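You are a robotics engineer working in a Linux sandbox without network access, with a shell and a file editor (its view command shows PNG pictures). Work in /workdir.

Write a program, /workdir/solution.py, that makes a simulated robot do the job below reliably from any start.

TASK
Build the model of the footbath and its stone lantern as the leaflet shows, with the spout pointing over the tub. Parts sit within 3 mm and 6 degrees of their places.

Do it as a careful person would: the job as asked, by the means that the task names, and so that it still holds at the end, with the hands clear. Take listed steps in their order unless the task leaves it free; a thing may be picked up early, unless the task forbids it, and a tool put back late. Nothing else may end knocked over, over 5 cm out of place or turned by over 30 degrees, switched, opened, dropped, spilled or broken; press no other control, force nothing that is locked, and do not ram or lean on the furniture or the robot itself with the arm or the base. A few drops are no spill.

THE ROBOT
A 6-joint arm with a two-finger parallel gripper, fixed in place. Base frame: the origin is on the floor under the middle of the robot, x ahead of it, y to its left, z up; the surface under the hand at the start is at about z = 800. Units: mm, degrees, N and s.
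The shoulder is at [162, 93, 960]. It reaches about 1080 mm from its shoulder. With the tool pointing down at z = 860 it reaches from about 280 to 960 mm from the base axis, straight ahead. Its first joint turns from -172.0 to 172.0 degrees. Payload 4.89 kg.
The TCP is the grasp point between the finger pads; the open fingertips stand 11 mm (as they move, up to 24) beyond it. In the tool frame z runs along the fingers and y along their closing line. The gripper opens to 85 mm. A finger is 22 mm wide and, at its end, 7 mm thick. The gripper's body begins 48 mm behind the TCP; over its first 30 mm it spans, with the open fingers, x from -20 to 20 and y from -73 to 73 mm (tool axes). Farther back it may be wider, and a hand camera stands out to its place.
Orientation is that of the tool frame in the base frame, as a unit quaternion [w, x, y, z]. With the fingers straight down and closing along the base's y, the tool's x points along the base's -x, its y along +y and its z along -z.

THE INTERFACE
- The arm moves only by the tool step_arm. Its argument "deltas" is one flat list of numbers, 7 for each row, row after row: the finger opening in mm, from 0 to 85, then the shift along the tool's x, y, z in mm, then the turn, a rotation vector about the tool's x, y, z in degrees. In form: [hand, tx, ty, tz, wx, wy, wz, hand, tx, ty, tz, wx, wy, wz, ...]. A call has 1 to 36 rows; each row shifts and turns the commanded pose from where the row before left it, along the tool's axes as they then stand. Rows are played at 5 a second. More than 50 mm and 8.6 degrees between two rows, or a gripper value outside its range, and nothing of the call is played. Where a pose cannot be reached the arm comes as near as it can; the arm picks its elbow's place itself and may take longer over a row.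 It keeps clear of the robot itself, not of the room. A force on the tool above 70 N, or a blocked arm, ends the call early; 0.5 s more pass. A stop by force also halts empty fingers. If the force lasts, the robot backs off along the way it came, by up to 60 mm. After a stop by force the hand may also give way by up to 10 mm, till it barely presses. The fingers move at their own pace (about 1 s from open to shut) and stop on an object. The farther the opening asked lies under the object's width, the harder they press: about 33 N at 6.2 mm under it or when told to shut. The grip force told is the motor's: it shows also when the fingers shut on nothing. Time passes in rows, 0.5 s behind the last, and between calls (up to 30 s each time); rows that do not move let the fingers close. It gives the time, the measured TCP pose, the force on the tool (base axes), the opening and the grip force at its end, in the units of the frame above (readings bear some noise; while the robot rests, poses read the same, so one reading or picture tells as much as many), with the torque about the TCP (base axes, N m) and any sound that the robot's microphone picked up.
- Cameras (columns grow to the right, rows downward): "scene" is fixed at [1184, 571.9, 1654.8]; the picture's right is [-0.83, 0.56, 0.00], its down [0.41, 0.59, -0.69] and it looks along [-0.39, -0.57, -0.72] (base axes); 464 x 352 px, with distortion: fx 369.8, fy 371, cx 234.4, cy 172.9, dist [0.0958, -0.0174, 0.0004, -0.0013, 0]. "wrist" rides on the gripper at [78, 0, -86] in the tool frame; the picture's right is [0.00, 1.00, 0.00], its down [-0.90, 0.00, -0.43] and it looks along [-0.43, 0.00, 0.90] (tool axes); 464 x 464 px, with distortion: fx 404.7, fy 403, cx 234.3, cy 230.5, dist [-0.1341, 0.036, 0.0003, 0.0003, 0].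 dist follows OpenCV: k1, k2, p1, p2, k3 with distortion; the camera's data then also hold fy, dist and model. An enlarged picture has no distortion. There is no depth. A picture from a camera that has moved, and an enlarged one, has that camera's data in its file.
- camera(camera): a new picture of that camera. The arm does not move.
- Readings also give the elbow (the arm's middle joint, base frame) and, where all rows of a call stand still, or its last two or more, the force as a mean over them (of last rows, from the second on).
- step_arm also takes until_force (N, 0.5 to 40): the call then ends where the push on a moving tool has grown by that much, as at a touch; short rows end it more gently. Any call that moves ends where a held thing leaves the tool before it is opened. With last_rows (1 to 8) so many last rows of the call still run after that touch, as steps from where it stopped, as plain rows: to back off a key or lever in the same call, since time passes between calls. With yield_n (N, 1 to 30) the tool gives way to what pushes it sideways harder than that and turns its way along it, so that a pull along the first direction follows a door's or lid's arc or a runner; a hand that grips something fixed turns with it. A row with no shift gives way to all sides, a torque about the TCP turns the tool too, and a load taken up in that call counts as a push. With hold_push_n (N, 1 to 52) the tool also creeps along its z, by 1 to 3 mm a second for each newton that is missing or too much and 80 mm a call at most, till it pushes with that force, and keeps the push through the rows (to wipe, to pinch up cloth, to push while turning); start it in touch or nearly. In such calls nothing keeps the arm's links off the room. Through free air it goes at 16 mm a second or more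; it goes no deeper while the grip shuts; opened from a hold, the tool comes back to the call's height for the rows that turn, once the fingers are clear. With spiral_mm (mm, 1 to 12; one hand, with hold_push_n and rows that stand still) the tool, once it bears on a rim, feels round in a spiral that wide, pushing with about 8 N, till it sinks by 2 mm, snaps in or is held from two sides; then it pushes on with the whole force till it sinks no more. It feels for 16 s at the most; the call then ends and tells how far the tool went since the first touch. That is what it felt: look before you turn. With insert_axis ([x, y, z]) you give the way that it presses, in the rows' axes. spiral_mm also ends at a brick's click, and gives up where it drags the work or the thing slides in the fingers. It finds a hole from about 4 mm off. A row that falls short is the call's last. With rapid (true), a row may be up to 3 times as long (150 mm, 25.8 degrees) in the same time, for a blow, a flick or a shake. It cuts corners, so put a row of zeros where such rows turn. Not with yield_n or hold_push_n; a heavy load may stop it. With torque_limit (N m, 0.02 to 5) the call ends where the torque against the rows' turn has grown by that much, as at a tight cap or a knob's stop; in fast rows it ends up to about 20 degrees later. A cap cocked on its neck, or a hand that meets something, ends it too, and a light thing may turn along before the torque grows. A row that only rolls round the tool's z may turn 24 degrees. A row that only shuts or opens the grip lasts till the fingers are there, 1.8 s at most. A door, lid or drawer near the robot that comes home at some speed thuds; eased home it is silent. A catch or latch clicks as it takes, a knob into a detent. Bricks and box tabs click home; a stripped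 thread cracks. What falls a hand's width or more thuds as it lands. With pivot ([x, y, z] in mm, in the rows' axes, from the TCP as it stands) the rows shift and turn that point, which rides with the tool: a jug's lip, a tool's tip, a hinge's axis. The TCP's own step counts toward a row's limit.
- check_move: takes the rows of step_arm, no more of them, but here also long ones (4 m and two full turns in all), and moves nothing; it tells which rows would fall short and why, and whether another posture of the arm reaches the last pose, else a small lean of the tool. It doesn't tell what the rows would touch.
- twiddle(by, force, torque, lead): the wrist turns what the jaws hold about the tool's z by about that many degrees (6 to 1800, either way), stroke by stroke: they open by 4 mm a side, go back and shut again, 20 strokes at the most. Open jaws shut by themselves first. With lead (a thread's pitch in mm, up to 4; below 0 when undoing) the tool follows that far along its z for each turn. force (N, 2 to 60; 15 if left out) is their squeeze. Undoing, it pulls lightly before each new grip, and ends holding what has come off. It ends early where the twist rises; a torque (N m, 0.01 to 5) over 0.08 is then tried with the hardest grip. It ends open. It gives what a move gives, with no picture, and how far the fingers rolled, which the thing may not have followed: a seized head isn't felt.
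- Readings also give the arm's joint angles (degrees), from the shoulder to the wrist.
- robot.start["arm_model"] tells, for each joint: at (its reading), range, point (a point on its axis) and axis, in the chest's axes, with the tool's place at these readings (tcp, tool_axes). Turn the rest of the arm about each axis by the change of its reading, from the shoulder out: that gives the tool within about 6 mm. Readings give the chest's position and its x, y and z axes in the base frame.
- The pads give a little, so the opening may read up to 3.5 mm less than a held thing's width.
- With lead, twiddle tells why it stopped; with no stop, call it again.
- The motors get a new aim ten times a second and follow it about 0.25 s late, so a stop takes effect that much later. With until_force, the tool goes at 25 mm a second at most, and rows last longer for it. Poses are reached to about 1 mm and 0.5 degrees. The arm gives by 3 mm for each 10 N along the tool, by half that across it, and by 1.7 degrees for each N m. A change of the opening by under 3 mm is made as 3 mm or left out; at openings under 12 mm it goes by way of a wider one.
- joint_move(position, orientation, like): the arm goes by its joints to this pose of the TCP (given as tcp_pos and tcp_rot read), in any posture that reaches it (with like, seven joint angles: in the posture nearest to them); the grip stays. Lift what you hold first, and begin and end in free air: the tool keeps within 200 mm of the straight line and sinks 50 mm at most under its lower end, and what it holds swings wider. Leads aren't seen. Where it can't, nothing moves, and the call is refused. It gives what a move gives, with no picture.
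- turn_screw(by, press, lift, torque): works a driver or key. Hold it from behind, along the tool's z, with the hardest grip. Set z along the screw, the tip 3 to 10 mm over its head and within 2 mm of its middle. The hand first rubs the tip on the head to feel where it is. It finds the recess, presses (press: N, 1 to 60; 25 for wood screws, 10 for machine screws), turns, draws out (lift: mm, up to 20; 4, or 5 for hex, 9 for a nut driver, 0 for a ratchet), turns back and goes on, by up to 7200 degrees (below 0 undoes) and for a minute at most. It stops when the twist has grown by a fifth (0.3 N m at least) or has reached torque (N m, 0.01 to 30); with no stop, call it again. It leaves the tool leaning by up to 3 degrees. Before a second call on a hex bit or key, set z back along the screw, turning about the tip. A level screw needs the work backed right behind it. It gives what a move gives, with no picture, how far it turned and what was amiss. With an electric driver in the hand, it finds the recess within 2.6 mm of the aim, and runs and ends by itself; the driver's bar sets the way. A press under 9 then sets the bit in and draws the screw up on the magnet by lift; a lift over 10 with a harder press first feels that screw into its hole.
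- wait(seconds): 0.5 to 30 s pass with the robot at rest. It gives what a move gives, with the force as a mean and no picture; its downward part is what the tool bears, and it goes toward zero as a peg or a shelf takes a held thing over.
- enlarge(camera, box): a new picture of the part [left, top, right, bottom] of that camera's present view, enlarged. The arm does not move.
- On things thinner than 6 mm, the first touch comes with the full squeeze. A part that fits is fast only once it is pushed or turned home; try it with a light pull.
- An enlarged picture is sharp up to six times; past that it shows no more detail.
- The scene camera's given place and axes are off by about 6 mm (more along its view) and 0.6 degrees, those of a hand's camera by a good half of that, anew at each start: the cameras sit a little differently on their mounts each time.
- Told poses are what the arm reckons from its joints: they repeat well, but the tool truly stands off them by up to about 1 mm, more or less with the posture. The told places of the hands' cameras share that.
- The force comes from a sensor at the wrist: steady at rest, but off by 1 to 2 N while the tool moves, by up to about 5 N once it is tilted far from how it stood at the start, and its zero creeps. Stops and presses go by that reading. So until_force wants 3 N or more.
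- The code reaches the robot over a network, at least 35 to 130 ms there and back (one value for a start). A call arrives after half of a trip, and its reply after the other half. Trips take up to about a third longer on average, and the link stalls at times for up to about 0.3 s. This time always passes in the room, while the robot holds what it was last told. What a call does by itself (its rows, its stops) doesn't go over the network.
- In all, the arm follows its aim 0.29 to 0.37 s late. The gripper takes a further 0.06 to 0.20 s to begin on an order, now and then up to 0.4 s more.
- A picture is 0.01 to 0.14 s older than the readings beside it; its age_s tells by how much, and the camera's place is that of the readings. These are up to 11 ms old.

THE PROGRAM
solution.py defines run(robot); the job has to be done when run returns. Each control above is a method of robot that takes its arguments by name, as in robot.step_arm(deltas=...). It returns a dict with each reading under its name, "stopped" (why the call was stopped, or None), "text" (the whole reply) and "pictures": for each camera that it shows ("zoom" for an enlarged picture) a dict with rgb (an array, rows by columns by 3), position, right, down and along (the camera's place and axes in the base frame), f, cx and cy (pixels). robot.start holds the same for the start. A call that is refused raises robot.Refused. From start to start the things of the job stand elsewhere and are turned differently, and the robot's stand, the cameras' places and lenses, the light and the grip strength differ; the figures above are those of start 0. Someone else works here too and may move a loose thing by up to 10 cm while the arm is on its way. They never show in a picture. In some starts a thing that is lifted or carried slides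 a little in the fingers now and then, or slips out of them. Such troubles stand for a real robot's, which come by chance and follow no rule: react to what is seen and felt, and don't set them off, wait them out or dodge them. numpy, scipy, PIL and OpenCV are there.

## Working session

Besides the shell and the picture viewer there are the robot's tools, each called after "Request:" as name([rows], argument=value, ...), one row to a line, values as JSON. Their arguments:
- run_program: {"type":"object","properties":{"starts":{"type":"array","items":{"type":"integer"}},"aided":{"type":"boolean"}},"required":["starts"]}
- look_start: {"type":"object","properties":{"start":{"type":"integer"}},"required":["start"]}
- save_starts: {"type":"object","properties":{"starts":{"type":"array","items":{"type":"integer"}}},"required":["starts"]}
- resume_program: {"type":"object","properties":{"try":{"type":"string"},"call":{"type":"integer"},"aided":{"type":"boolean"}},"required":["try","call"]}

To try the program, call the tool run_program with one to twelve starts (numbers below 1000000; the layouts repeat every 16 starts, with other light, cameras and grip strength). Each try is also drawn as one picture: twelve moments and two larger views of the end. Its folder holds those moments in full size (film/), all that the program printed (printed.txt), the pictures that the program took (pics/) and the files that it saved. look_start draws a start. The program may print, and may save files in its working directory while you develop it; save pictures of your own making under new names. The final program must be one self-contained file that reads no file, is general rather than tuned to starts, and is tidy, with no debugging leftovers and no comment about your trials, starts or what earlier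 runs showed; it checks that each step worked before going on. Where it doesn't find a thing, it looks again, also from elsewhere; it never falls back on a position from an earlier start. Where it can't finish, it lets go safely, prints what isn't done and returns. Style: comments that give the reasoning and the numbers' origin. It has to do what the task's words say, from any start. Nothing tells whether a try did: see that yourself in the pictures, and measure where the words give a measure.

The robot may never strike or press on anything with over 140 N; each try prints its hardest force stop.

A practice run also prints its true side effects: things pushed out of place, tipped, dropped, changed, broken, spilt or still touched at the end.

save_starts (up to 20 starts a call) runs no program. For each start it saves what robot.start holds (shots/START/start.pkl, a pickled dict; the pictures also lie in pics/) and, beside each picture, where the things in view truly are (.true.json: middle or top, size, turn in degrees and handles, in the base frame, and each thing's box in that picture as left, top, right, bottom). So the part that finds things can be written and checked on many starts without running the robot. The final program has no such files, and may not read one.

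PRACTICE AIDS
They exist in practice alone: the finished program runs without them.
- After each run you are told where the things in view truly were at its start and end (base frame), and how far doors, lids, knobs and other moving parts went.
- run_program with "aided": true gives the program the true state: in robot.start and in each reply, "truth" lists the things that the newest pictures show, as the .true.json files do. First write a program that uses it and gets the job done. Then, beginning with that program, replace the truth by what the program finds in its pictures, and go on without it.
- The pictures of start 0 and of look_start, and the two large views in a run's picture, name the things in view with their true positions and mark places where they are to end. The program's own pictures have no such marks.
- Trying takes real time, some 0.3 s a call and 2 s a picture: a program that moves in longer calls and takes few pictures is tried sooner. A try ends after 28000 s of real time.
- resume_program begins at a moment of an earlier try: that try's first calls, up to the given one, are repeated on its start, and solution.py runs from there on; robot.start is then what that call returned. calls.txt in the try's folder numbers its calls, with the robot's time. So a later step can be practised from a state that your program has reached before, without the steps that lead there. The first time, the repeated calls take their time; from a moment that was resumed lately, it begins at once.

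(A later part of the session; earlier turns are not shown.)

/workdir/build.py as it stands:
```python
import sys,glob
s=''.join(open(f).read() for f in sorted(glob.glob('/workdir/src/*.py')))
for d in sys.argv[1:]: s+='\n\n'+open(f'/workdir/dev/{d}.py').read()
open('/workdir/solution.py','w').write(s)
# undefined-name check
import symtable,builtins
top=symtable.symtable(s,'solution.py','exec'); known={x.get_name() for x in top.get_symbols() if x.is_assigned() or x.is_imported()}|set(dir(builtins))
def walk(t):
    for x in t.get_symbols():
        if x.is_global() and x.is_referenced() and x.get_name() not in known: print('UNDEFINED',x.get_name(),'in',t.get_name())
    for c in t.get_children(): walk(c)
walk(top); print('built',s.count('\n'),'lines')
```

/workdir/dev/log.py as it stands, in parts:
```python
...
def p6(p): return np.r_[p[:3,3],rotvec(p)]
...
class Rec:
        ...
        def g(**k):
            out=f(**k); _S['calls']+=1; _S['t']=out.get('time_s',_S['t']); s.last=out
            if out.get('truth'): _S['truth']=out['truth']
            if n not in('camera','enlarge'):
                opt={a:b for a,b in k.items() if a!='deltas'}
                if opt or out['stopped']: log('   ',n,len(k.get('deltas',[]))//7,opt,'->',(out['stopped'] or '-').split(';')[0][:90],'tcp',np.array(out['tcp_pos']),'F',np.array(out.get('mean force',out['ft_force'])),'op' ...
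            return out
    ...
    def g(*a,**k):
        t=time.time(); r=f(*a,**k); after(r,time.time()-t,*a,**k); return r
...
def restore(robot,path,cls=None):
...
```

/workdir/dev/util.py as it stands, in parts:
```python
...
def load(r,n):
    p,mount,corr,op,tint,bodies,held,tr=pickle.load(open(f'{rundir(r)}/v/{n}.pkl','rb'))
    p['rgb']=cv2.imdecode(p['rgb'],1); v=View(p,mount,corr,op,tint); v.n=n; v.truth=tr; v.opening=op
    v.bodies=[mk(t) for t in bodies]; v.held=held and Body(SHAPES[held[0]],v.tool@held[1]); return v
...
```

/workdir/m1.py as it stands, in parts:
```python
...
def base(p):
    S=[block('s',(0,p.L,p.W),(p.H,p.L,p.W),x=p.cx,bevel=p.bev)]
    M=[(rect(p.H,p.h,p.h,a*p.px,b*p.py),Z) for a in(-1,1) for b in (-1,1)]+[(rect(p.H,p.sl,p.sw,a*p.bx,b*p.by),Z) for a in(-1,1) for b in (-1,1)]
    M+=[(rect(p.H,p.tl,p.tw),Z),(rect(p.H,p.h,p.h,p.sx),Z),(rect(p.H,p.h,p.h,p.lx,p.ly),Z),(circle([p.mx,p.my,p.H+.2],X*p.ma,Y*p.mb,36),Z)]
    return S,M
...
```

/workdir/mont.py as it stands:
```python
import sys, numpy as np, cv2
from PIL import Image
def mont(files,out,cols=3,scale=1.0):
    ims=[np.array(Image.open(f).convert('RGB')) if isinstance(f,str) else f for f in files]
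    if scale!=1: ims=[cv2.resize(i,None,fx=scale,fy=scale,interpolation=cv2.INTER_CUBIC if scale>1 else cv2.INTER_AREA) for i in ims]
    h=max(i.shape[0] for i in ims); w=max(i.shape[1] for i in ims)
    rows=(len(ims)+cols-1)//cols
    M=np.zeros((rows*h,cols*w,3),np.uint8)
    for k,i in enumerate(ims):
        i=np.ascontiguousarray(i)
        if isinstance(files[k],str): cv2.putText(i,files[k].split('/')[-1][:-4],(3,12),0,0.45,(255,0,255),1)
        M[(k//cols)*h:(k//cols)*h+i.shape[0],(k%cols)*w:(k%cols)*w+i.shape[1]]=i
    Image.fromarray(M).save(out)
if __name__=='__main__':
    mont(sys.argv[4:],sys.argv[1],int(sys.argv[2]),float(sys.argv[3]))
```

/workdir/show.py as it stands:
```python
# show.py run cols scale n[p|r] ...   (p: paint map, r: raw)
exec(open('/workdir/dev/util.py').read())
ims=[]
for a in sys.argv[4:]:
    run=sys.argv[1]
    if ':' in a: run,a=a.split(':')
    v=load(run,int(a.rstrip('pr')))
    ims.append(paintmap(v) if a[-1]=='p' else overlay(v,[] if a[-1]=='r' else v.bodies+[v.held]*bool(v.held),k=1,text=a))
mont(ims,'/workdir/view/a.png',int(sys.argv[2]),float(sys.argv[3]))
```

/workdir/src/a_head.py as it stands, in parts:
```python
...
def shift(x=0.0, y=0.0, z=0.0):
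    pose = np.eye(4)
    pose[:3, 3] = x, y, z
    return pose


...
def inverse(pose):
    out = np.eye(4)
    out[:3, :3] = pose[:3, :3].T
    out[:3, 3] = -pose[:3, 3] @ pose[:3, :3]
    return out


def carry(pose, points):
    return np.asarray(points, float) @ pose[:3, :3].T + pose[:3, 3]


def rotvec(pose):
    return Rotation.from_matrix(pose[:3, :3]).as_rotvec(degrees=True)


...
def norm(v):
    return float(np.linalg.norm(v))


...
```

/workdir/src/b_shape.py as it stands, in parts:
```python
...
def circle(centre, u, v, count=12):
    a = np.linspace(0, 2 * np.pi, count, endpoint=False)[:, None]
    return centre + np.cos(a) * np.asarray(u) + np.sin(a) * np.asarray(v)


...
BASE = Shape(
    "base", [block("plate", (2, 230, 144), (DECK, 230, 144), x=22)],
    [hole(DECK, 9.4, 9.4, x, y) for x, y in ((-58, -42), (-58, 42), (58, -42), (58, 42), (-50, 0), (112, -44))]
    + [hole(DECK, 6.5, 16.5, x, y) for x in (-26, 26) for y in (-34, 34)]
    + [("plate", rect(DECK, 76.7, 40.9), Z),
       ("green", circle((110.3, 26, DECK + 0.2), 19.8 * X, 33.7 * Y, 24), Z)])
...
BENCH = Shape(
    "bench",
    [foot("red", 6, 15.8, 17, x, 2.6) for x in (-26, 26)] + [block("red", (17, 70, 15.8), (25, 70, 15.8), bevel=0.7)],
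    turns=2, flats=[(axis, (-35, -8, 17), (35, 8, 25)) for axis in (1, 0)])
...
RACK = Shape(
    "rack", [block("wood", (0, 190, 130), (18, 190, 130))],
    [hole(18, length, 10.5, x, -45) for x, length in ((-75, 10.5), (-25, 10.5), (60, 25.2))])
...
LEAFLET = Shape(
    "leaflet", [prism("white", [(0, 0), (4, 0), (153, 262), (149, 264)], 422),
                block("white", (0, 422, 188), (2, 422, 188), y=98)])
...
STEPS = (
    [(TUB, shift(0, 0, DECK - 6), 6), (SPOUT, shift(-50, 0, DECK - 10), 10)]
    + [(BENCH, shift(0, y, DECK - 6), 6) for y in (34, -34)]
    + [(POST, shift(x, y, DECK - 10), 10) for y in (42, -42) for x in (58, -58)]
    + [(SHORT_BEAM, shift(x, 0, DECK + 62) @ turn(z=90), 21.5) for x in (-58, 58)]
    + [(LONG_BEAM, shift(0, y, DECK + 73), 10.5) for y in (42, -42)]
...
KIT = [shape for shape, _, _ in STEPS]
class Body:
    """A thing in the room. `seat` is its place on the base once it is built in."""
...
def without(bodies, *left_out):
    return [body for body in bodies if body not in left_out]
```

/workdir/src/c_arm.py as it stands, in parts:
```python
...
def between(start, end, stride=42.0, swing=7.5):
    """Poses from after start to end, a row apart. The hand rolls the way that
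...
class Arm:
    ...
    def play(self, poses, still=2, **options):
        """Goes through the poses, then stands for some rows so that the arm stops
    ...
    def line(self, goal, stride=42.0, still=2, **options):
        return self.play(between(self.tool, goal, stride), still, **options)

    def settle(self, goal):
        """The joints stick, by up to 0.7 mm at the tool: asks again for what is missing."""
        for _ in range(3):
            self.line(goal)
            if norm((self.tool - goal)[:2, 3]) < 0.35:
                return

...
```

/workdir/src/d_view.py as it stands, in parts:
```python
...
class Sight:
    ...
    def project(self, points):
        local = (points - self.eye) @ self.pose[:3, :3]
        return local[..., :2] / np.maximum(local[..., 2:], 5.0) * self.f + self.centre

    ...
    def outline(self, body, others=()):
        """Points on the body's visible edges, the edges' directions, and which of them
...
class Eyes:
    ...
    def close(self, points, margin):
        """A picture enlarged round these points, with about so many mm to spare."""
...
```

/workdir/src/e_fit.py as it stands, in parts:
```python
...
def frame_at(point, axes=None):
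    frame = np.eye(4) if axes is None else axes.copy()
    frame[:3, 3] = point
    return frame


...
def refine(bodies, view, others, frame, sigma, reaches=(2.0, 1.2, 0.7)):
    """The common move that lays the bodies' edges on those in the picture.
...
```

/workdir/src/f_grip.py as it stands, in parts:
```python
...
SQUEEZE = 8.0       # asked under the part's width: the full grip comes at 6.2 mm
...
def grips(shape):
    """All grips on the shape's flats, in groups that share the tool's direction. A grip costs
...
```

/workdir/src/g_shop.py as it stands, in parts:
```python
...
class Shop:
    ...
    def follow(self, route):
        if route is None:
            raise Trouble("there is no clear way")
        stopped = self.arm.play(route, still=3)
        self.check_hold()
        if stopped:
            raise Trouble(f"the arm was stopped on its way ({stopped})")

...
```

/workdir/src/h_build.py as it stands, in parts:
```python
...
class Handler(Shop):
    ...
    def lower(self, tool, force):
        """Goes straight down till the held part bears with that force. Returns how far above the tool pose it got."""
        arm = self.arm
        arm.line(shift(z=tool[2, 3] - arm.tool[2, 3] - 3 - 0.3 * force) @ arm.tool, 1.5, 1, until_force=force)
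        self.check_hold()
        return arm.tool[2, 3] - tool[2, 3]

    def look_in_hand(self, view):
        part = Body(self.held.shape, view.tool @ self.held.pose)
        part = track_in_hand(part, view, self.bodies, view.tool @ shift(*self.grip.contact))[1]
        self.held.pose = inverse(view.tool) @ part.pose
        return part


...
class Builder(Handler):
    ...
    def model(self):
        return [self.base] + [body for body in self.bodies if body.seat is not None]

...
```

View /workdir/runs/021_start13/film.png

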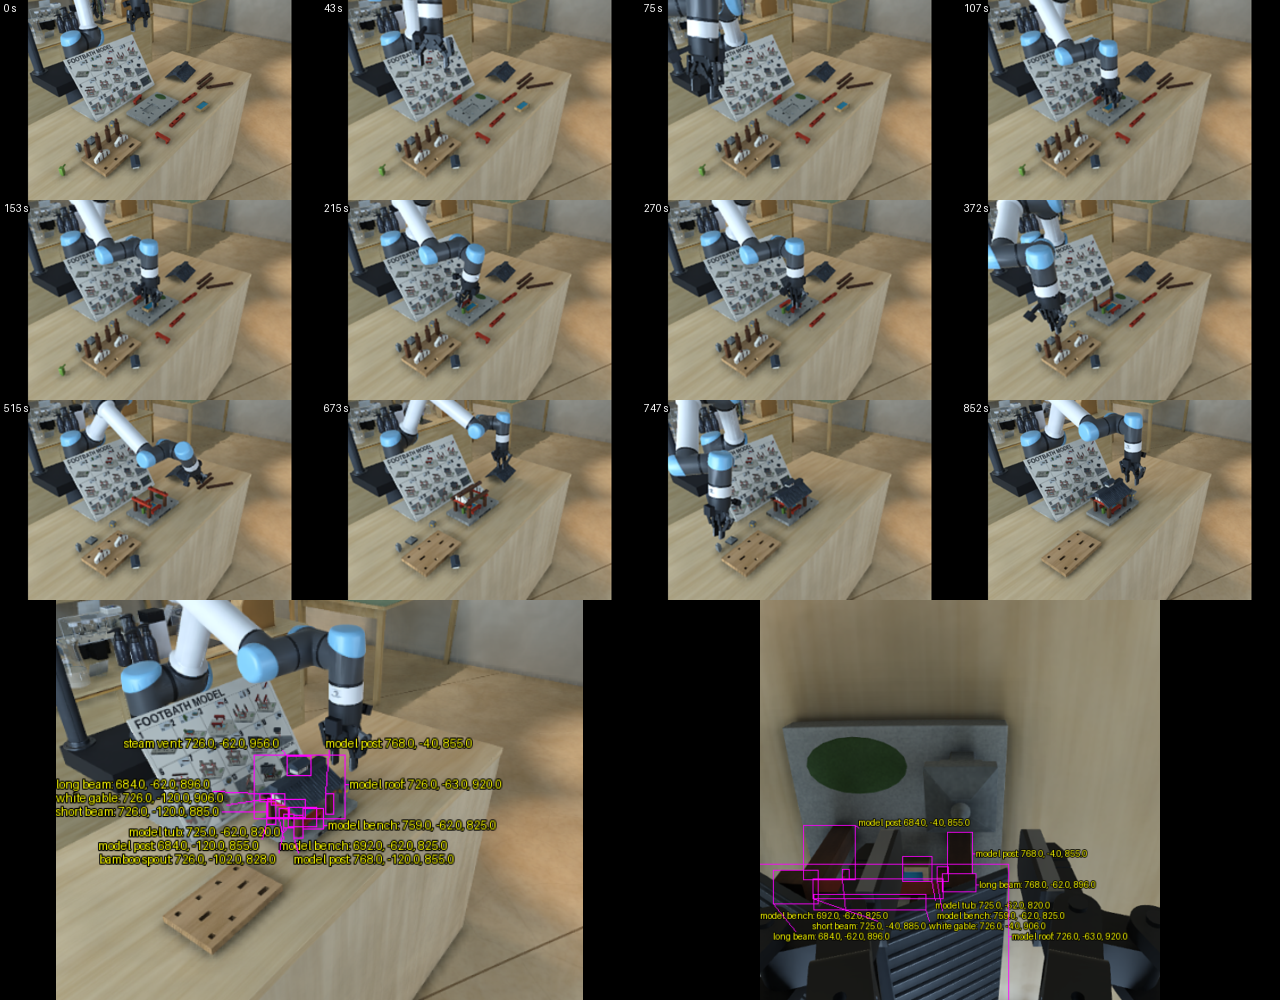

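```bash
cd /workdir && cat runs/021_start2/log.txt | cut -c1-170 | head -30; grep -E "STEP|DONE|lower|TROUBLE" runs/021_start13/log.txt | cut -c1-150
```

```text
[   2 c2 t5] face [643. -42. 810.] 430 True roll -61.0 1.6s missing 20
[   3 c3 t5]   search v1 base [598.  48.] 8 -> 0.56 base [624.31 -63.66 799.99] yaw 90.2 up [-0. -0.  1.] 0.3s
[   4 c4 t8] face [ 483. -242.  810.] 430 True roll -66.0 1.2s missing 20
[   6 c6 t11] face [ 923. -242.  810.] 430 True roll -108.7 1.4s missing 20
[   9 c8 t16] face [483. 198. 810.] 430 True roll -114.5 1.8s missing 20
[  11 c10 t19] face [883. 278. 810.] 430 True roll -116.8 1.4s missing 20
[  14 c12 t24] face [ 723. -482.  810.] 430 True roll -112.1 2.0s missing 20
[  16 c14 t27] face [ 283. -402.  810.] 430 True roll -121.7 1.6s missing 20
[  19 c16 t33] face [1043.   78.  810.] 430 True roll -150.8 2.3s missing 20
[  22 c18 t36] face [483.  38. 810.] 430 True roll -156.8 1.7s missing 20
[  23 c19 t36]   search v9 base [599.  45.] 8 -> 0.59 base [624.09 -65.29 799.99] yaw 90.6 up [-0.  0.  1.] 0.2s
[  24 c20 t40] face [603. 478. 810.] 430 True roll -158.1 1.7s missing 20
[  28 c22 t47] face [ 563. -602.  810.] 430 True roll -148.1 3.0s missing 20
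[  31 c24 t50] face [ 923. -482.  810.] 430 True roll -166.6 1.6s missing 20
[  41 c28 t71] face [283. 358. 810.] 430 True roll -137.0 9.6s missing 20
[  43 c30 t75] face [843. 478. 810.] 430 True roll -145.6 1.7s missing 20
[  45 c32 t77] face [963. 398. 810.] 430 True roll -173.1 0.9s missing 20
[  46 c33 t77] face [1123.   -2.  810.] 430 False roll -173.1 0.0s missing 20
[  47 c34 t80] face [1043.  -82.  810.] 430 True roll -161.3 1.6s missing 20
[  50 c36 t86] face [ 243. -522.  810.] 430 True roll -154.1 2.5s missing 20
[  51 c37 t86] face [643. -42. 810.] 320 False roll -154.1 0.0s missing 20
[  51 c37 t86] face [563.  38. 810.] 320 False roll -154.1 0.0s missing 20
[  51 c37 t86] face [ 563. -122.  810.] 320 False roll -154.1 0.0s missing 20
[  51 c37 t86] face [ 723. -122.  810.] 320 False roll -154.1 0.0s missing 20
[  51 c37 t86] face [723.  38. 810.] 320 False roll -154.1 0.0s missing 20
[  51 c37 t86] face [803. -42. 810.] 320 False roll -154.1 0.0s missing 20
[  51 c37 t86] face [ 643. -202.  810.] 320 False roll -154.1 0.0s missing 20
[  51 c37 t86] face [483. -42. 810.] 320 False roll -154.1 0.0s missing 20
[  52 c37 t86] face [643. 118. 810.] 320 False roll -154.1 0.0s missing 20
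[  52 c37 t86] face [803. 118. 810.] 320 False roll -154.1 0.0s missing 20
[  60 c54 t81] STEP 0 tub
[  80 c68 t106]   lower 4: proud 3.4 off [-0.36 -0.53]
[  82 c69 t107]   lower 14: proud 3.6 off [-0.26 -0.43]
[  88 c75 t114]   lower 4: proud 5.7 off [-0.08 -0.36]
[  95 c81 t121]   lower 4: proud 3.9 off [-0.26  0.17]
[  97 c82 t123]   lower 14: proud 3.9 off [-0.26  0.17]
[ 105 c89 t132]   lower 4: proud 5.8 off [0.29 0.44]
[ 113 c96 t140]   lower 4: proud 5.4 off [-0.12  0.74]
[ 120 c103 t149]   lower 4: proud 5.9 off [0.23 0.14]
[ 128 c110 t157]   lower 4: proud 3.4 off [ 0.34 -0.28]
[ 131 c111 t160]   lower 14: proud -0.1 off [ 0.24 -0.08]
[ 133 c114 t164] DONE sup 0.90 v 46 TRUE off [-0.9 -1.5 -0.5] tilt 0 (mine 0)
[ 133 c114 t164] STEP 1 spout
[ 152 c128 t189]   lower 4: proud -0.5 off [-0.55 -0.26]
[ 154 c131 t193] DONE sup 1.00 v 52 TRUE off [ 0.1 -0.2  0.1] tilt 0 (mine 0)
[ 154 c131 t193] STEP 2 bench
[ 172 c145 t215]   lower 4: proud 4.1 off [-0.   -0.08]
[ 175 c146 t217]   lower 14: proud 0.1 off [0.2  0.02]
[ 178 c149 t221] DONE sup 0.95 v 58 TRUE off [ 0.7 -0.8  0.6] tilt 0 (mine 0)
[ 178 c149 t221] STEP 3 bench
[ 198 c165 t246]   lower 4: proud 5.2 off [-0.11  0.08]
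[ 204 c171 t254]   lower 4: proud 5.9 off [0.21 0.13]
[ 209 c176 t259]   lower 4: proud 4.6 off [-0.28  0.13]
[ 217 c183 t268]   lower 4: proud 5.3 off [-0.74 -0.46]
[ 222 c188 t274]   lower 4: proud 4.9 off [ 0.14 -1.01]
[ 227 c193 t279]   lower 4: proud 6.2 off [0.31 0.16]
[ 235 c200 t289]   lower 4: proud 0.2 off [ 0.23 -0.04]
[ 237 c203 t292] DONE sup 0.45 v 70 TRUE off [-1.1 -1.4  0.6] tilt 0 (mine 0)
[ 237 c203 t292] STEP 4 post
[ 259 c219 t318]   lower 4: proud 0.4 off [-0.4  -0.37]
[ 262 c222 t321] DONE sup 0.70 v 76 TRUE off [ 0.4 -1.5  0.5] tilt 0 (mine 0)
[ 262 c222 t321] STEP 5 post
[ 285 c238 t346]   lower 4: proud 10.2 off [0.35 0.59]
[ 291 c244 t353]   lower 4: proud 10.4 off [-0.45  0.8 ]
[ 300 c251 t363]   lower 4: proud 0.3 off [-0.48  0.41]
[ 303 c254 t366] DONE sup 0.97 v 84 TRUE off [ 0.1 -1.9  0.6] tilt 0 (mine 0)
[ 303 c254 t366] STEP 6 post
[ 323 c270 t391]   lower 4: proud 7.5 off [-0.4  -0.88]
[ 327 c271 t394]   lower 14: proud -0.0 off [-0.4  -0.88]
[ 329 c274 t398] DONE sup 0.88 v 90 TRUE off [ 0.2 -1.7  0.6] tilt 0 (mine 0)
[ 329 c274 t398] STEP 7 post
[ 347 c290 t423]   lower 4: proud 8.5 off [ 0.1  -0.73]
[ 354 c297 t432]   lower 4: proud 10.3 off [-0.6   0.03]
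[ 360 c303 t439]   lower 4: proud 8.3 off [-0.12 -0.3 ]
[ 363 c304 t442]   lower 14: proud 0.1 off [-0.32 -0.2 ]
[ 365 c307 t446] DONE sup 0.74 v 98 TRUE off [ 0.3 -1.6  0.5] tilt 0 (mine 0)
[ 365 c307 t446] STEP 8 short beam
[ 386 c321 t471]   lower 4: proud 0.0 off [-0.18 -0.1 ]
[ 388 c324 t474] DONE sup 0.88 v 104 TRUE off [ 1.  -1.  -0.3] tilt 0 (mine 0)
[ 388 c324 t474] STEP 9 short beam
[ 410 c340 t503]   lower 4: proud 0.5 off [-0.04 -0.1 ]
[ 413 c343 t507] DONE sup 0.83 v 110 TRUE off [-0.  -1.3 -0.3] tilt 0 (mine 0)
[ 413 c343 t507] STEP 10 long beam
[ 436 c359 t536]   lower 4: proud -0.1 off [-0.04  0.36]
[ 439 c362 t540] DONE sup 0.45 v 116 TRUE off [ 0.  -2.1 -0.3] tilt 0 (mine 0)
[ 439 c362 t540] STEP 11 long beam
[ 461 c378 t568]   lower 4: proud 0.2 off [ 0.38 -0.18]
[ 464 c381 t571] DONE sup 0.32 v 122 TRUE off [ 0.1 -1.6  0.8] tilt 0 (mine 0)
[ 464 c381 t571] STEP 12 gable
[ 489 c397 t598]   lower 4: proud 0.2 off [-0.5   0.47]
[ 493 c400 t601] DONE sup 0.66 v 128 TRUE off [-0.4 -1.   0.7] tilt 0 (mine 0)
[ 493 c400 t601] STEP 13 gable
[ 516 c416 t629]   lower 4: proud 0.0 off [-0.04  0.03]
[ 519 c419 t632] DONE sup 0.99 v 134 TRUE off [ 0.3 -1.2  0.7] tilt 0 (mine 0)
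[ 519 c419 t632] STEP 14 long beam
[ 543 c433 t658]   lower 4: proud 0.4 off [-0.24 -0.15]
[ 546 c436 t661] DONE sup 0.50 v 140 TRUE off [ 0.2 -0.8 -0.3] tilt 0 (mine 0)
[ 546 c436 t661] STEP 15 roof
[ 565 c450 t686]   lower 4: proud 5.9 off [-0.03  0.02]
[ 575 c456 t693]   lower 4: proud 4.4 off [0.11 0.5 ]
[ 588 c457 t695]   lower 14: proud 2.5 off [ 0.41 -0.8 ]
[ 602 c464 t705]   lower 4: proud -0.4 off [0.14 0.62]
[ 606 c467 t709] DONE sup 0.52 v 148 TRUE off [ 1.2 -1.8 -0. ] tilt 0 (mine 0)
[ 606 c467 t709] STEP 16 steam vent
[ 632 c483 t737]   lower 4: proud 0.0 off [-0.23 -0.3 ]
[ 637 c486 t740] DONE sup 0.32 v 154 None
[ 637 c486 t740] STEP 17 stone pillar
[ 663 c502 t769]   lower 4: proud 10.1 off [0.43 0.55]
[ 673 c507 t775]   lower 4: proud 10.5 off [0.09 0.93]
[ 689 c514 t784]   lower 4: proud 1.9 off [ 0.53 -0.36]
[ 698 c515 t786]   lower 14: proud 1.8 off [ 0.73 -0.36]
[ 702 c518 t790] DONE sup 0.85 v 162 None
[ 702 c518 t790] STEP 18 light box
[ 725 c532 t817]   lower 4: proud 0.7 off [0.05 0.  ]
[ 730 c535 t821] DONE sup 0.75 v 168 None
[ 730 c535 t821] STEP 19 stone hat
[ 757 c549 t848]   lower 4: proud 0.3 off [ 0.44 -0.85]
[ 761 c552 t852] DONE sup 0.48 v 174 None
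```

```bash
cd /workdir && export OMP_NUM_THREADS=1 OPENBLAS_NUM_THREADS=1; grep -E "calib|leaflet" runs/021_start{13,5,12,1}/log.txt; awk '/STEP 0/,/STEP 1 /' runs/021_start13/log.txt | grep -v step_arm | cut -c1-170; awk '/STEP 3/,/STEP 4 /' runs/021_start13/log.txt | grep -v step_arm | cut -c1-170
```

```text
runs/021_start13/log.txt:[   6 c7 t10] leaflet [ -4.  140.    0.    0.   -0.    0.5]
runs/021_start13/log.txt:[  22 c19 t36] calib [-0.17  3.77 -1.96  0.16  0.05  0.36] base [724.88 -60.47 799.71] yaw 89.8 up [0. 0. 1.]
runs/021_start5/log.txt:[   7 c7 t11] leaflet [ 58.  130.    0.    0.    0.    1.5]
runs/021_start5/log.txt:[  22 c19 t35] calib [-0.42 -0.16 -1.82 -0.27  0.04  0.46] base [ 521.22 -503.08  799.08] yaw -135.2 up [ 0. -0.  1.]
runs/021_start12/log.txt:[   7 c7 t12] leaflet [ 36.11 141.9    0.    -0.     0.     2.5 ]
runs/021_start12/log.txt:[  22 c19 t36] calib [ 4.87  1.88  3.58 -0.03  0.16  0.04] base [674.34 -61.86 800.03] yaw 90.1 up [0. 0. 1.]
runs/021_start1/log.txt:[   7 c7 t11] leaflet [ 23.79 132.1   -0.     0.     0.     1.5 ]
runs/021_start1/log.txt:[  21 c19 t32] calib [ 1.4  -0.47 -4.96 -0.09  0.33 -0.29] base [674.29 -12.33 799.77] yaw 90.0 up [-0.  0.  1.]
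[  60 c54 t81] STEP 0 tub
[  61 c54 t81] plan tub [909.47 116.44 799.97] yaw 85.3 up [-0.  0.  1.] ('w 40.0 at [ 0.    0.   33.55] dir [ 0.  0. -1.] cost 1.20 rolls', [-87, -107]) 0.4s
[  63 c56 t86]   track v35 0.98 tub [909.57 116.86 799.99] yaw 85.3 up [-0.  0.  1.] moved [0.1  0.42 0.01]
[  64 c56 t86] plan tub [909.57 116.86 799.99] yaw 85.3 up [-0.  0.  1.] ('w 40.0 at [ 0.    0.   33.55] dir [ 0.  0. -1.] cost 1.20 rolls', [-86, -107]) 0.2s
[  66 c59 t91]   track v36 0.97 tub [909.6  116.9  800.07] yaw 85.2 up [0. 0. 1.] moved [0.03 0.04 0.09]
[  70 c61 t96] took; opening 39.9 held vs grip [ 0.2   0.   -0.62  0.   -0.19  0.  ]
[  74 c63 t100]   inhand v37 [ 1.11  0.14 -0.6  -0.   -0.19  0.15] sup 0.99 TRUE off [-0.5 -1.7  0.2] tilt 0 (mine 0) 0.0s
[  74 c64 t100]   refine v38 base [1.02 0.02 0.29 0.   0.   0.05] sup 0.99 0.0s
[  77 c66 t102]   inhand v39 [ 1.25  0.11 -0.64  0.   -0.24  0.25] sup 0.96 TRUE off [-0.8 -1.3  0.3] tilt 0 (mine 0) 0.0s
[  77 c66 t102]   refine v39 base [ 0.03 -0.26  0.12  0.    0.   -0.02] sup 0.97 0.0s
[  80 c68 t106]   lower 4: proud 3.4 off [-0.36 -0.53]
[  82 c69 t107]   lower 14: proud 3.6 off [-0.26 -0.43]
[  85 c72 t110]   inhand v40 [ 1.28  0.08 -0.66  0.01 -0.27  0.3 ] sup 0.97 TRUE off [-0.6 -1.1 -0.3] tilt 0 (mine 0) 0.0s
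[  85 c72 t110]   refine v40 base [-0.03 -0.37  0.1   0.    0.   -0.05] sup 0.96 0.0s
[  88 c75 t114]   lower 4: proud 5.7 off [-0.08 -0.36]
[  91 c78 t117]   inhand v41 [ 1.32  0.09 -0.68  0.02 -0.31  0.3 ] sup 0.98 TRUE off [-0.6 -1.8 -0.3] tilt 0 (mine 0) 0.0s
[  91 c78 t117]   refine v41 base [ 0.34 -0.33  0.16 -0.   -0.   -0.02] sup 0.93 0.0s
[  95 c81 t121]   lower 4: proud 3.9 off [-0.26  0.17]
[  97 c82 t123]   lower 14: proud 3.9 off [-0.26  0.17]
[ 100 c85 t126]   inhand v42 [ 1.32  0.1  -0.69  0.03 -0.32  0.3 ] sup 0.97 TRUE off [-0.5 -2.  -0.3] tilt 0 (mine 0) 0.0s
[ 100 c85 t126]   refine v42 base [ 0.08 -0.25  0.22  0.    0.   -0.03] sup 0.94 0.0s
[ 105 c89 t132]   lower 4: proud 5.8 off [0.29 0.44]
[ 108 c92 t134]   inhand v43 [ 1.3   0.11 -0.71  0.04 -0.35  0.28] sup 0.97 TRUE off [-0.3 -1.8 -0.5] tilt 0 (mine 0) 0.0s
[ 108 c92 t134]   refine v43 base [ 0.18 -0.22  0.24  0.    0.   -0.08] sup 0.95 0.0s
[ 113 c96 t140]   lower 4: proud 5.4 off [-0.12  0.74]
[ 115 c99 t143]   inhand v44 [ 1.34  0.09 -0.74  0.04 -0.39  0.31] sup 0.98 TRUE off [-0.8 -1.3  0.3] tilt 0 (mine 0) 0.0s
[ 115 c99 t143]   refine v44 base [ 0.25 -0.47  0.07 -0.    0.   -0.09] sup 0.95 0.0s
[ 120 c103 t149]   lower 4: proud 5.9 off [0.23 0.14]
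[ 123 c106 t151]   inhand v45 [ 1.33  0.11 -0.75  0.05 -0.4   0.32] sup 0.97 TRUE off [-0.4 -1.  -0.4] tilt 1 (mine 0) 0.0s
[ 123 c106 t151]   refine v45 base [ 0.03 -0.54  0.08 -0.   -0.    0.03] sup 0.94 0.0s
[ 128 c110 t157]   lower 4: proud 3.4 off [ 0.34 -0.28]
[ 131 c111 t160]   lower 14: proud -0.1 off [ 0.24 -0.08]
[ 133 c114 t164] DONE sup 0.90 v 46 TRUE off [-0.9 -1.5 -0.5] tilt 0 (mine 0)
[ 133 c114 t164] STEP 1 spout
[ 178 c149 t221] STEP 3 bench
[ 178 c149 t221] plan bench [ 897.04 -184.12  799.99] yaw -1.7 up [-0. -0.  1.] ('w 16.0 at [ 0.  0. 44.] dir [ 0.  0. -1.] cost 1.41 rolls', [-20, -106]) 0.3s
[ 180 c151 t224]   track v59 0.99 bench [ 896.61 -184.05  799.96] yaw -1.7 up [-0. -0.  1.] moved [-0.43  0.07 -0.03]
[ 180 c151 t224] plan bench [ 896.61 -184.05  799.96] yaw -1.7 up [-0. -0.  1.] ('w 16.0 at [ 0.  0. 44.] dir [ 0.  0. -1.] cost 1.41 rolls', [-20, -106]) 0.3s
[ 183 c154 t229]   track v60 0.99 bench [ 896.67 -184.25  800.1 ] yaw -1.8 up [ 0. -0.  1.] moved [ 0.05 -0.2   0.13]
[ 186 c156 t234] took; opening 16.0 held vs grip [-0.26  0.   -0.2   0.   -0.13  0.  ]
[ 190 c158 t238]   inhand v61 [-0.14  0.14 -0.25  0.   -0.15  0.15] sup 1.00 TRUE off [-0.9 -1.6  0.3] tilt 0 (mine 0) 0.0s
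[ 190 c159 t238]   refine v62 base [ 0.81  0.88 -0.05  0.    0.    0.07] sup 0.95 0.0s
[ 193 c161 t241]   inhand v63 [-0.06  0.15 -0.3  -0.   -0.18  0.19] sup 0.99 TRUE off [-0.8 -1.9 -0.1] tilt 0 (mine 0) 0.0s
[ 193 c161 t241]   refine v63 base [-0.18  0.18  0.07 -0.    0.   -0.1 ] sup 0.93 0.0s
[ 198 c165 t246]   lower 4: proud 5.2 off [-0.11  0.08]
[ 200 c168 t249]   inhand v64 [-0.03  0.13 -0.36 -0.   -0.21  0.17] sup 1.00 TRUE off [-0.6 -1.7  0.2] tilt 0 (mine 1) 0.0s
[ 200 c168 t249]   refine v64 base [-0.29  0.1   0.14 -0.   -0.    0.  ] sup 0.92 0.0s
[ 204 c171 t254]   lower 4: proud 5.9 off [0.21 0.13]
[ 207 c174 t256]   inhand v65 [-0.01  0.14 -0.41 -0.   -0.24  0.2 ] sup 0.99 TRUE off [-0.6 -2.1  0.5] tilt 0 (mine 0) 0.0s
[ 207 c174 t256]   refine v65 base [-0.31  0.09  0.05 -0.   -0.    0.11] sup 0.80 0.0s
[ 209 c176 t259]   lower 4: proud 4.6 off [-0.28  0.13]
[ 212 c179 t262]   inhand v66 [ 0.02  0.14 -0.46 -0.01 -0.25  0.2 ] sup 1.00 TRUE off [-0.5 -1.2  0. ] tilt 0 (mine 0) 0.0s
[ 212 c179 t262]   refine v66 base [-0.35  0.09  0.03 -0.    0.    0.13] sup 0.83 0.0s
[ 217 c183 t268]   lower 4: proud 5.3 off [-0.74 -0.46]
[ 219 c186 t270]   inhand v67 [ 0.03  0.12 -0.49 -0.01 -0.26  0.21] sup 0.99 TRUE off [-0.1 -1.8 -0.5] tilt 0 (mine 0) 0.0s
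[ 219 c186 t270]   refine v67 base [-0.2   0.13  0.05 -0.    0.    0.04] sup 0.86 0.0s
[ 222 c188 t274]   lower 4: proud 4.9 off [ 0.14 -1.01]
[ 225 c191 t276]   inhand v68 [ 0.08  0.12 -0.52 -0.01 -0.27  0.21] sup 1.00 TRUE off [-0.3 -1.9 -0.4] tilt 0 (mine 0) 0.0s
[ 225 c191 t276]   refine v68 base [-0.08 -0.08 -0.01 -0.    0.   -0.07] sup 0.94 0.0s
[ 227 c193 t279]   lower 4: proud 6.2 off [0.31 0.16]
[ 230 c196 t282]   inhand v69 [ 0.13  0.16 -0.54 -0.02 -0.27  0.18] sup 1.00 TRUE off [-1.  -2.   0.4] tilt 0 (mine 0) 0.0s
[ 230 c196 t282]   refine v69 base [-0.13  0.17  0.06  0.   -0.    0.01] sup 0.84 0.0s
[ 235 c200 t289]   lower 4: proud 0.2 off [ 0.23 -0.04]
[ 237 c203 t292] DONE sup 0.45 v 70 TRUE off [-1.1 -1.4  0.6] tilt 0 (mine 0)
[ 237 c203 t292] STEP 4 post
```

```bash
cd /workdir && export OMP_NUM_THREADS=1 OPENBLAS_NUM_THREADS=1; awk '/STEP 3/,/STEP 4 /' runs/021_start13/log.txt | grep step_arm | sed 's/.*until_force//' | cut -c1-220;  awk '/STEP 0/,/STEP 1 /' runs/021_start13/log.txt | grep step_arm | sed 's/.*tcp/tcp/' | cut -c1-220; python3 show.py 021_start13 3 1 39 45 46 63 69 70
```

```text
': 5} -> - tcp [ 896.4 -183.9  843.7] F [ 0.09 -0.25  0.1 ] op 24.4 []
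': 4} -> stopped in row 6: the force on the tool changed by as much as was asked tcp [760.  -60.4 860.8] F [-0.7 -0.2  0.3] op 16.0 []
': 4} -> stopped in row 5: the force on the tool changed by as much as was asked tcp [760.2 -58.9 861.6] F [0.5 0.1 0.2] op 16.0 []
': 4} -> stopped in row 6: the force on the tool changed by as much as was asked tcp [759.7 -61.9 860.1] F [0.1 0.2 0.4] op 16.0 []
': 4} -> stopped in row 5: the force on the tool changed by as much as was asked tcp [760.5 -60.2 860.7] F [-0.3 -0.1  0.3] op 16.0 []
': 4} -> stopped in row 6: the force on the tool changed by as much as was asked tcp [758.9 -60.7 860.3] F [ 0.1 -0.7  0.6] op 16.0 []
': 4} -> stopped in row 5: the force on the tool changed by as much as was asked tcp [761.8 -61.2 861.5] F [ 0.3 -0.2  0.2] op 16.0 []
': 4} -> stopped in row 9: the force on the tool changed by as much as was asked tcp [759.1 -61.1 855.6] F [0.6 0.  0.5] op 16.0 []
tcp [909.5 117.1 832.8] F [0.13 0.04 0.13] op 48.3 []
tcp [725.7 -60.  848.4] F [-0.6 -0.2  0.1] op 39.9 []
tcp [725.8 -59.9 848.6] F [-0.3 -0.2  0.4] op 39.9 []
tcp [725.9 -58.4 850.7] F [ 0.4 -0.2 -0.1] op 39.9 []
tcp [726.1 -60.8 848.9] F [-0.4  0.2  0.2] op 39.9 []
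tcp [726.1 -60.8 848.9] F [0.  0.4 0.4] op 39.9 []
tcp [727.7 -58.2 850.9] F [ 0.3 -0.5  0.4] op 39.9 []
tcp [724.8 -57.9 850.5] F [ 0.2 -0.1  0.9] op 39.9 []
tcp [727.8 -60.2 850.8] F [0.1 0.  0.6] op 39.9 []
tcp [725.1 -60.7 848.3] F [ 1.2  0.7 -0.6] op 39.9 []
tcp [725.  -60.5 844.8] F [ 0.4 -0.1  0.7] op 39.9 []
```

View /workdir/view/a.png

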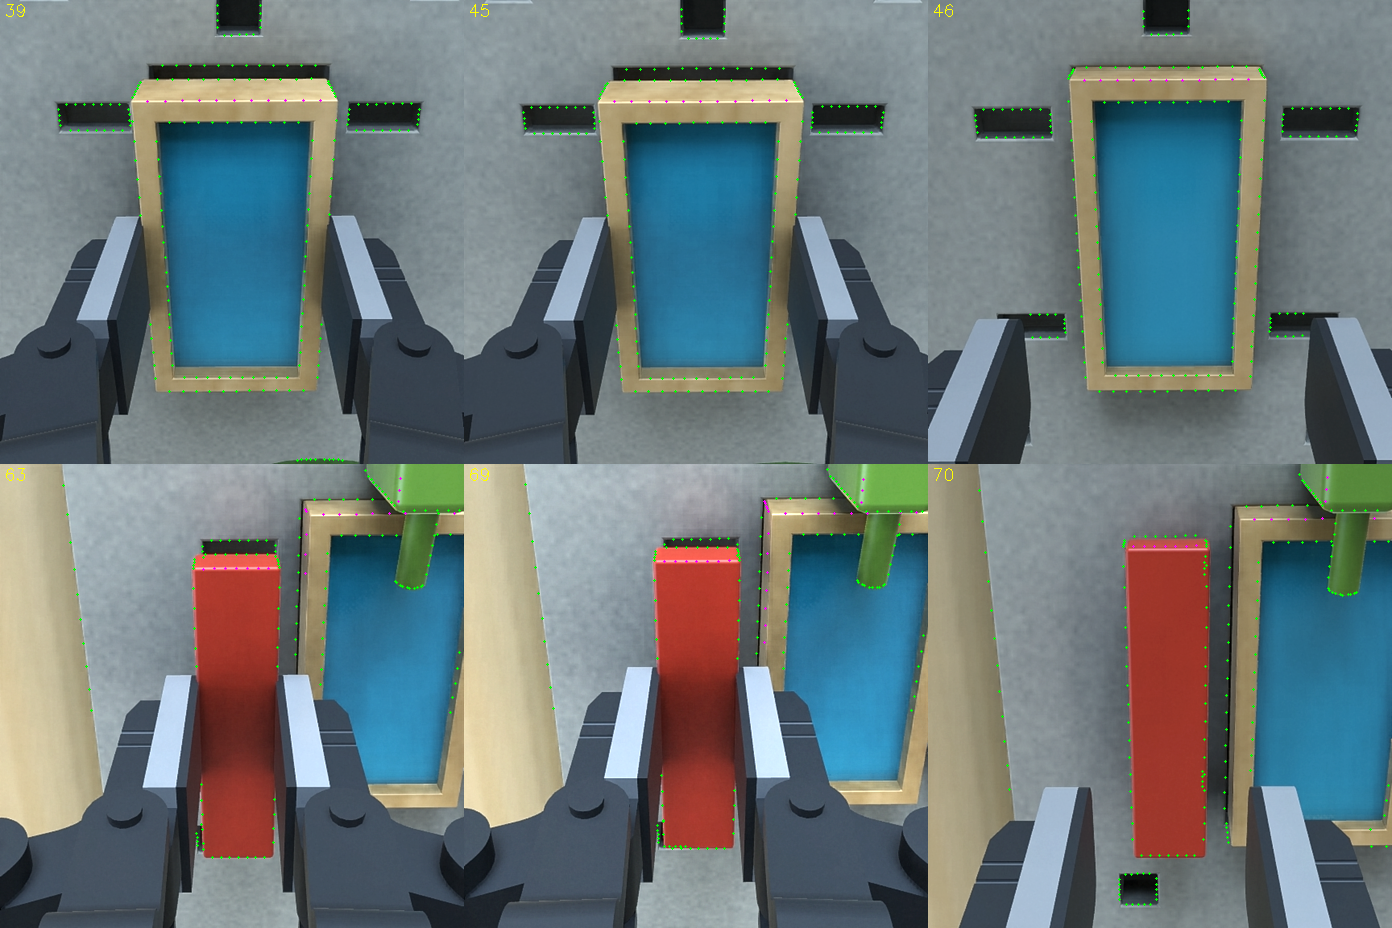

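```bash
cd /workdir && export OMP_NUM_THREADS=1 OPENBLAS_NUM_THREADS=1; cat > crop.py <<'E'
# crop.py run:n:cx:cy:half ...
exec(open('/workdir/dev/util.py').read())
ims=[]
for a in sys.argv[2:]:
    run,n,cx,cy,h=a.split(':'); v=load(run,int(n)); cx,cy,h=int(cx),int(cy),int(h); k=400/(2*h)
    M=np.array([[k,0,200-k*cx],[0,k,200-k*cy]]); o=cv2.warpAffine(v.rgb,M,(400,400),flags=cv2.INTER_CUBIC); o=(255*(o/255)**.7).astype(np.uint8)
    B=v.bodies+[v.held]*bool(v.held)
    for b in B:
        p,_,sure=v.outline(b,without(B,b))
        for q,s in zip(v.project(p),sure): cv2.circle(o,tuple(np.round(M@[*q,1]).astype(int)),1,(0,255,0) if s else (255,0,255),-1)
    ims.append(o)
mont(ims,'/workdir/view/a.png',int(sys.argv[1]),1)
E
python3 crop.py 3 021_start13:39:95:115:50 021_start13:46:238:25:40 021_start13:70:210:425:35 021_start13:63:238:85:55 021_start13:46:160:75:35 021_start13:46:375:325:45
```

```text
(no output)
```

View /workdir/view/a.png

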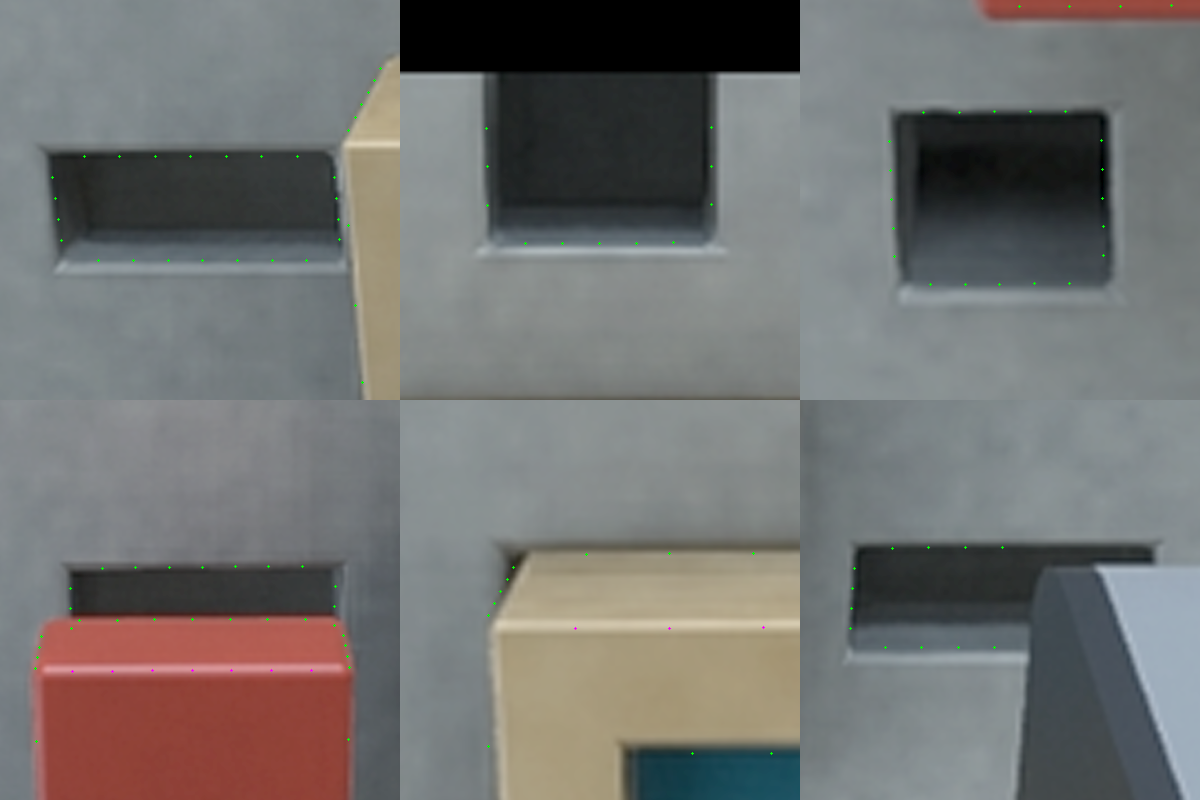

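```bash
cd /workdir && export OMP_NUM_THREADS=1 OPENBLAS_NUM_THREADS=1; sed -n 160,168p runs/021_start13/calls.txt | cut -c1-120; cat >> dev/log.py <<'E'
def restore_view(robot,run,n,width=None):
    shop=restore(robot,run+'/state0.pkl',Builder); d=pickle.load(open(f'/workdir/runs/{run}/v/{n}.pkl','rb')); SH={s.name:s for s in KIT+[BASE,RACK,LEAFLET]}; shop.bodies=[]
    for nm,p,seat in d[5]:
        b=Body(SH[nm],p); b.seat=seat; shop.bodies.append(b)
        if nm in('base','rack','leaflet'): setattr(shop,nm,b)
    if width:
        shop.held=Body(SH[d[6][0]],d[6][1]); shop.grip=min((g for G in grips(shop.held.shape) for g in G),key=lambda g:norm(p6(shop.held.pose@g.pose))); shop.arm.asked=shop.grip.width-SQUEEZE
    return shop
E
cat > dev/feel.py <<'E'
def feel(shop,seat,depth,centre,offs,ways):
    arm=shop.arm; robot=arm.robot; model=shop.model()
    for way in ways:
        out=[]
        for off in offs:
            goal=shop.base.pose@seat
            shop.follow(between(arm.tool,shift(z=depth+4)@goal@inverse(shop.held.pose),12)); h0=shop.held.pose
            corners=carry(goal,shop.held.shape.corners); view=shop.eyes.close(np.vstack([corners,corners+(depth+4)*Z]),15)
            move=refine(model,view,[shop.look_in_hand(view)],frame_at(goal[:3,3]),(0.7,0.7,0.2,0.02,0.02,0.2))
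            bm=norm((move@goal-goal)[:2,3]); hm=np.abs(carry(h0,shop.held.shape.corners)-shop.held.corners).max()
            for b in model: b.pose=move@b.pose
            tool=shift(*(np.array(centre)+off))@shop.base.pose@seat@inverse(shop.held.pose); arm.settle(shift(z=depth+3)@tool)
            p0=shop.lower(tool,4); t=_S['t']; at=(arm.tool-tool)[:2,3]+off
            if p0>1.2:
                if way=='spiral':
                    arm.play([],still=3,hold_push_n=10,spiral_mm=2.5,insert_axis=[float(x) for x in -arm.tool[2,:3]])
                    arm.line(shift(z=0.3*arm.force[2])@arm.tool)
                elif way.startswith('wig'):
                    r=float(way[3:]); here=arm.tool
                    arm.play([shift(z=-2.5)@here]+[shift(r*np.cos(a),r*np.sin(a),-2.5-a/8)@here for a in np.arange(10)*np.pi/4]+[shift(z=-1)@here],still=0)
                p=shop.lower(tool,14 if way=='push' else 6)
            else: p=p0
            out.append(f'{at.round(1)} {p0:.1f}>{p:.1f} {_S["t"]-t:.0f}s (prev: base {bm:.1f} hand {hm:.1f})')
            arm.line(shift(z=max(2,depth+4-p))@arm.tool,8,0)
        print(way); [print('  ',o) for o in out]
def run(robot):
    robot=Rec(robot); shop=restore_view(robot,'021_start13',63,16)
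    seat=min((STEPS[3][1]@l for l in BENCH.likes),key=lambda s:norm(rotvec(inverse(shop.base.pose@s)@shop.arm.tool@shop.held.pose)))
    try: feel(shop,seat,6,(-0.6,-0.2),[(1.1,0),(-1.1,0),(0,1.1),(0,-1.1),(1.6,1.6),(-1.8,-1)],['push','wig1.2','spiral'])
    except Exception: print(traceback.format_exc()[-400:])
E
python3 build.py log feel
```

```text
160 240.7 s step_arm
161 240.8 s enlarge
162 242.1 s step_arm
163 243.5 s step_arm
164 244.8 s step_arm
165 246.5 s step_arm
166 247.5 s step_arm
167 249.0 s step_arm
168 249.3 s enlarge
built 1600 lines
```

Request:
resume_program(try="021_start13", call=161, aided=true)

```text
start 13: the program ran to its end; ended at 463 s after 142 calls; force stops 0; side effects: fb bench0 is still touched; picture: runs/022_start13/film.png
truly, at the start (base frame, mm): model tub middle [909.0, 115.0, 808.0], turned 86.0 degrees; model bench middle [897.0, -185.0, 813.0], turned -2.0 degrees; model bench middle [620.0, -41.0, 813.0], turned 106.0 degrees; model post middle [744.0, -435.0, 855.0], turned 92.0 degrees; model post middle [742.0, -385.0, 855.0], turned 92.0 degrees; model post middle [740.0, -335.0, 855.0], turned 92.0 degrees; model post middle [738.0, -285.0, 855.0], turned 92.0 degrees; bamboo spout middle [723.0, -524.0, 820.0], turned 120.0 degrees; short beam middle [816.0, 149.0, 805.0], turned 87.0 degrees; white gable middle [788.0, -408.0, 833.0], turned 92.0 degrees; short beam middle [870.0, -40.0, 805.0], turned -88.0 degrees; white gable middle [784.0, -308.0, 833.0], turned 92.0 degrees; long beam middle [772.0, 379.0, 805.0], turned 90.0 degrees; long beam middle [881.0, 360.0, 805.0], turned 55.0 degrees; long beam middle [805.0, 335.0, 805.0], turned 90.0 degrees; model roof middle [625.0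, 343.0, 827.0], turned 100.0 degrees
truly, at the end (base frame, mm): model tub middle [723.0, -61.0, 820.0], turned 90.0 degrees; model bench middle [757.0, -61.0, 835.0], turned 90.0 degrees; model bench middle [689.0, -61.0, 825.0], turned 90.0 degrees; model post middle [744.0, -435.0, 855.0], turned 92.0 degrees; model post middle [742.0, -385.0, 855.0], turned 92.0 degrees; model post middle [740.0, -335.0, 855.0], turned 92.0 degrees; model post middle [738.0, -285.0, 855.0], turned 92.0 degrees; bamboo spout middle [723.0, -101.0, 828.0], turned 90.0 degrees; short beam middle [816.0, 149.0, 805.0], turned 87.0 degrees; white gable middle [788.0, -408.0, 833.0], turned 92.0 degrees; short beam middle [870.0, -40.0, 805.0], turned -88.0 degrees; white gable middle [784.0, -308.0, 833.0], turned 92.0 degrees; long beam middle [772.0, 379.0, 805.0], turned 90.0 degrees; long beam middle [881.0, 360.0, 805.0], turned 55.0 degrees; long beam middle [805.0, 335.0, 805.0], turned 90.0 degrees; model roof middle [625.0, 343.0, 827.0], turned 100.0 degrees
push
   [ 0.2 -0.2] 4.5>-0.0 2s (prev: base 0.2 hand 0.1)
   [-0.3  0. ] 3.7>-0.3 3s (prev: base 0.1 hand 0.1)
   [0.2 0.1] -0.1>-0.1 0s (prev: base 0.2 hand 0.1)
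   [-0.5 -0.9] 0.1>0.1 0s (prev: base 0.3 hand 0.1)
   [1.5 1.5] 6.1>6.0 2s (prev: base 0.2 hand 0.1)
   [-2.4 -1.2] 6.0>4.5 2s (prev: base 0.2 hand 0.1)
wig1.2
   [ 1.3 -0.2] -0.1>-0.1 0s (prev: base 0.4 hand 1.0)
   [-0.6 -0.3] 5.2>-0.3 5s (prev: base 0.4 hand 0.7)
   [0.4 1.5] 5.6>5.2 5s (prev: base 0.1 hand 0.1)
   [ 0.2 -0.6] -0.6>-0.6 0s (prev: base 0.1 hand 0.6)
   [1.  1.8] 5.7>4.0 5s (prev: base 0.2 hand 0.1)
   [-2.2 -1.7] 5.3>4.6 5s (prev: base 0.3 hand 0.6)
spiral
   [ 0.3 -0.2] 2.5>-1.7 9s (prev: base 0.3 hand 1.1)
   [-0.6 -0.5] 5.2>-0.2 11s (prev: base 0.5 hand 2.4)
   [-0.1 -0.6] 3.8>-0.1 9s (prev: base 0.1 hand 0.1)
   [ 0.3 -0.7] 4.6>-0.2 8s (prev: base 0.7 hand 0.1)
   [1.4 1.8] 5.8>-0.5 8s (prev: base 1.0 hand 0.1)
   [-1.6 -1.1] 6.3>-0.4 8s (prev: base 0.8 hand 0.9)
```

```bash
cd /workdir && export OMP_NUM_THREADS=1 OPENBLAS_NUM_THREADS=1; cat > dev/lag.py <<'E'
def run(robot):
    robot=Rec(robot); shop=restore_view(robot,'021_start13',63,16); arm=shop.arm; rng=np.random.default_rng(0)
    for T in (shift(z=15)@arm.tool, shift(-40,50,110)@arm.tool):
      arm.line(T)
      for mode in (0,1,2):
        E=[]
        for k in range(7):
            tool=shift(*rng.uniform(-1.5,1.5,2))@T
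            arm.line(shift(z=8)@tool,8,0)
            arm.line(shift(z=3)@tool,*((8,2) if mode<2 else (1.5,1))); e1=(arm.tool-tool)[:2,3]
            aim=shift(*-e1*(mode>0))@tool
            arm.play([shift(z=z)@aim for z in (1.5,0,-1.5,-3)],1,until_force=4); E.append(np.r_[e1,(arm.tool-tool)[:2,3]])
        E=np.array(E); print(mode,'mean',E.mean(0),'sd',E.std(0))
E
python3 build.py log lag
```

```text
built 1583 lines
```

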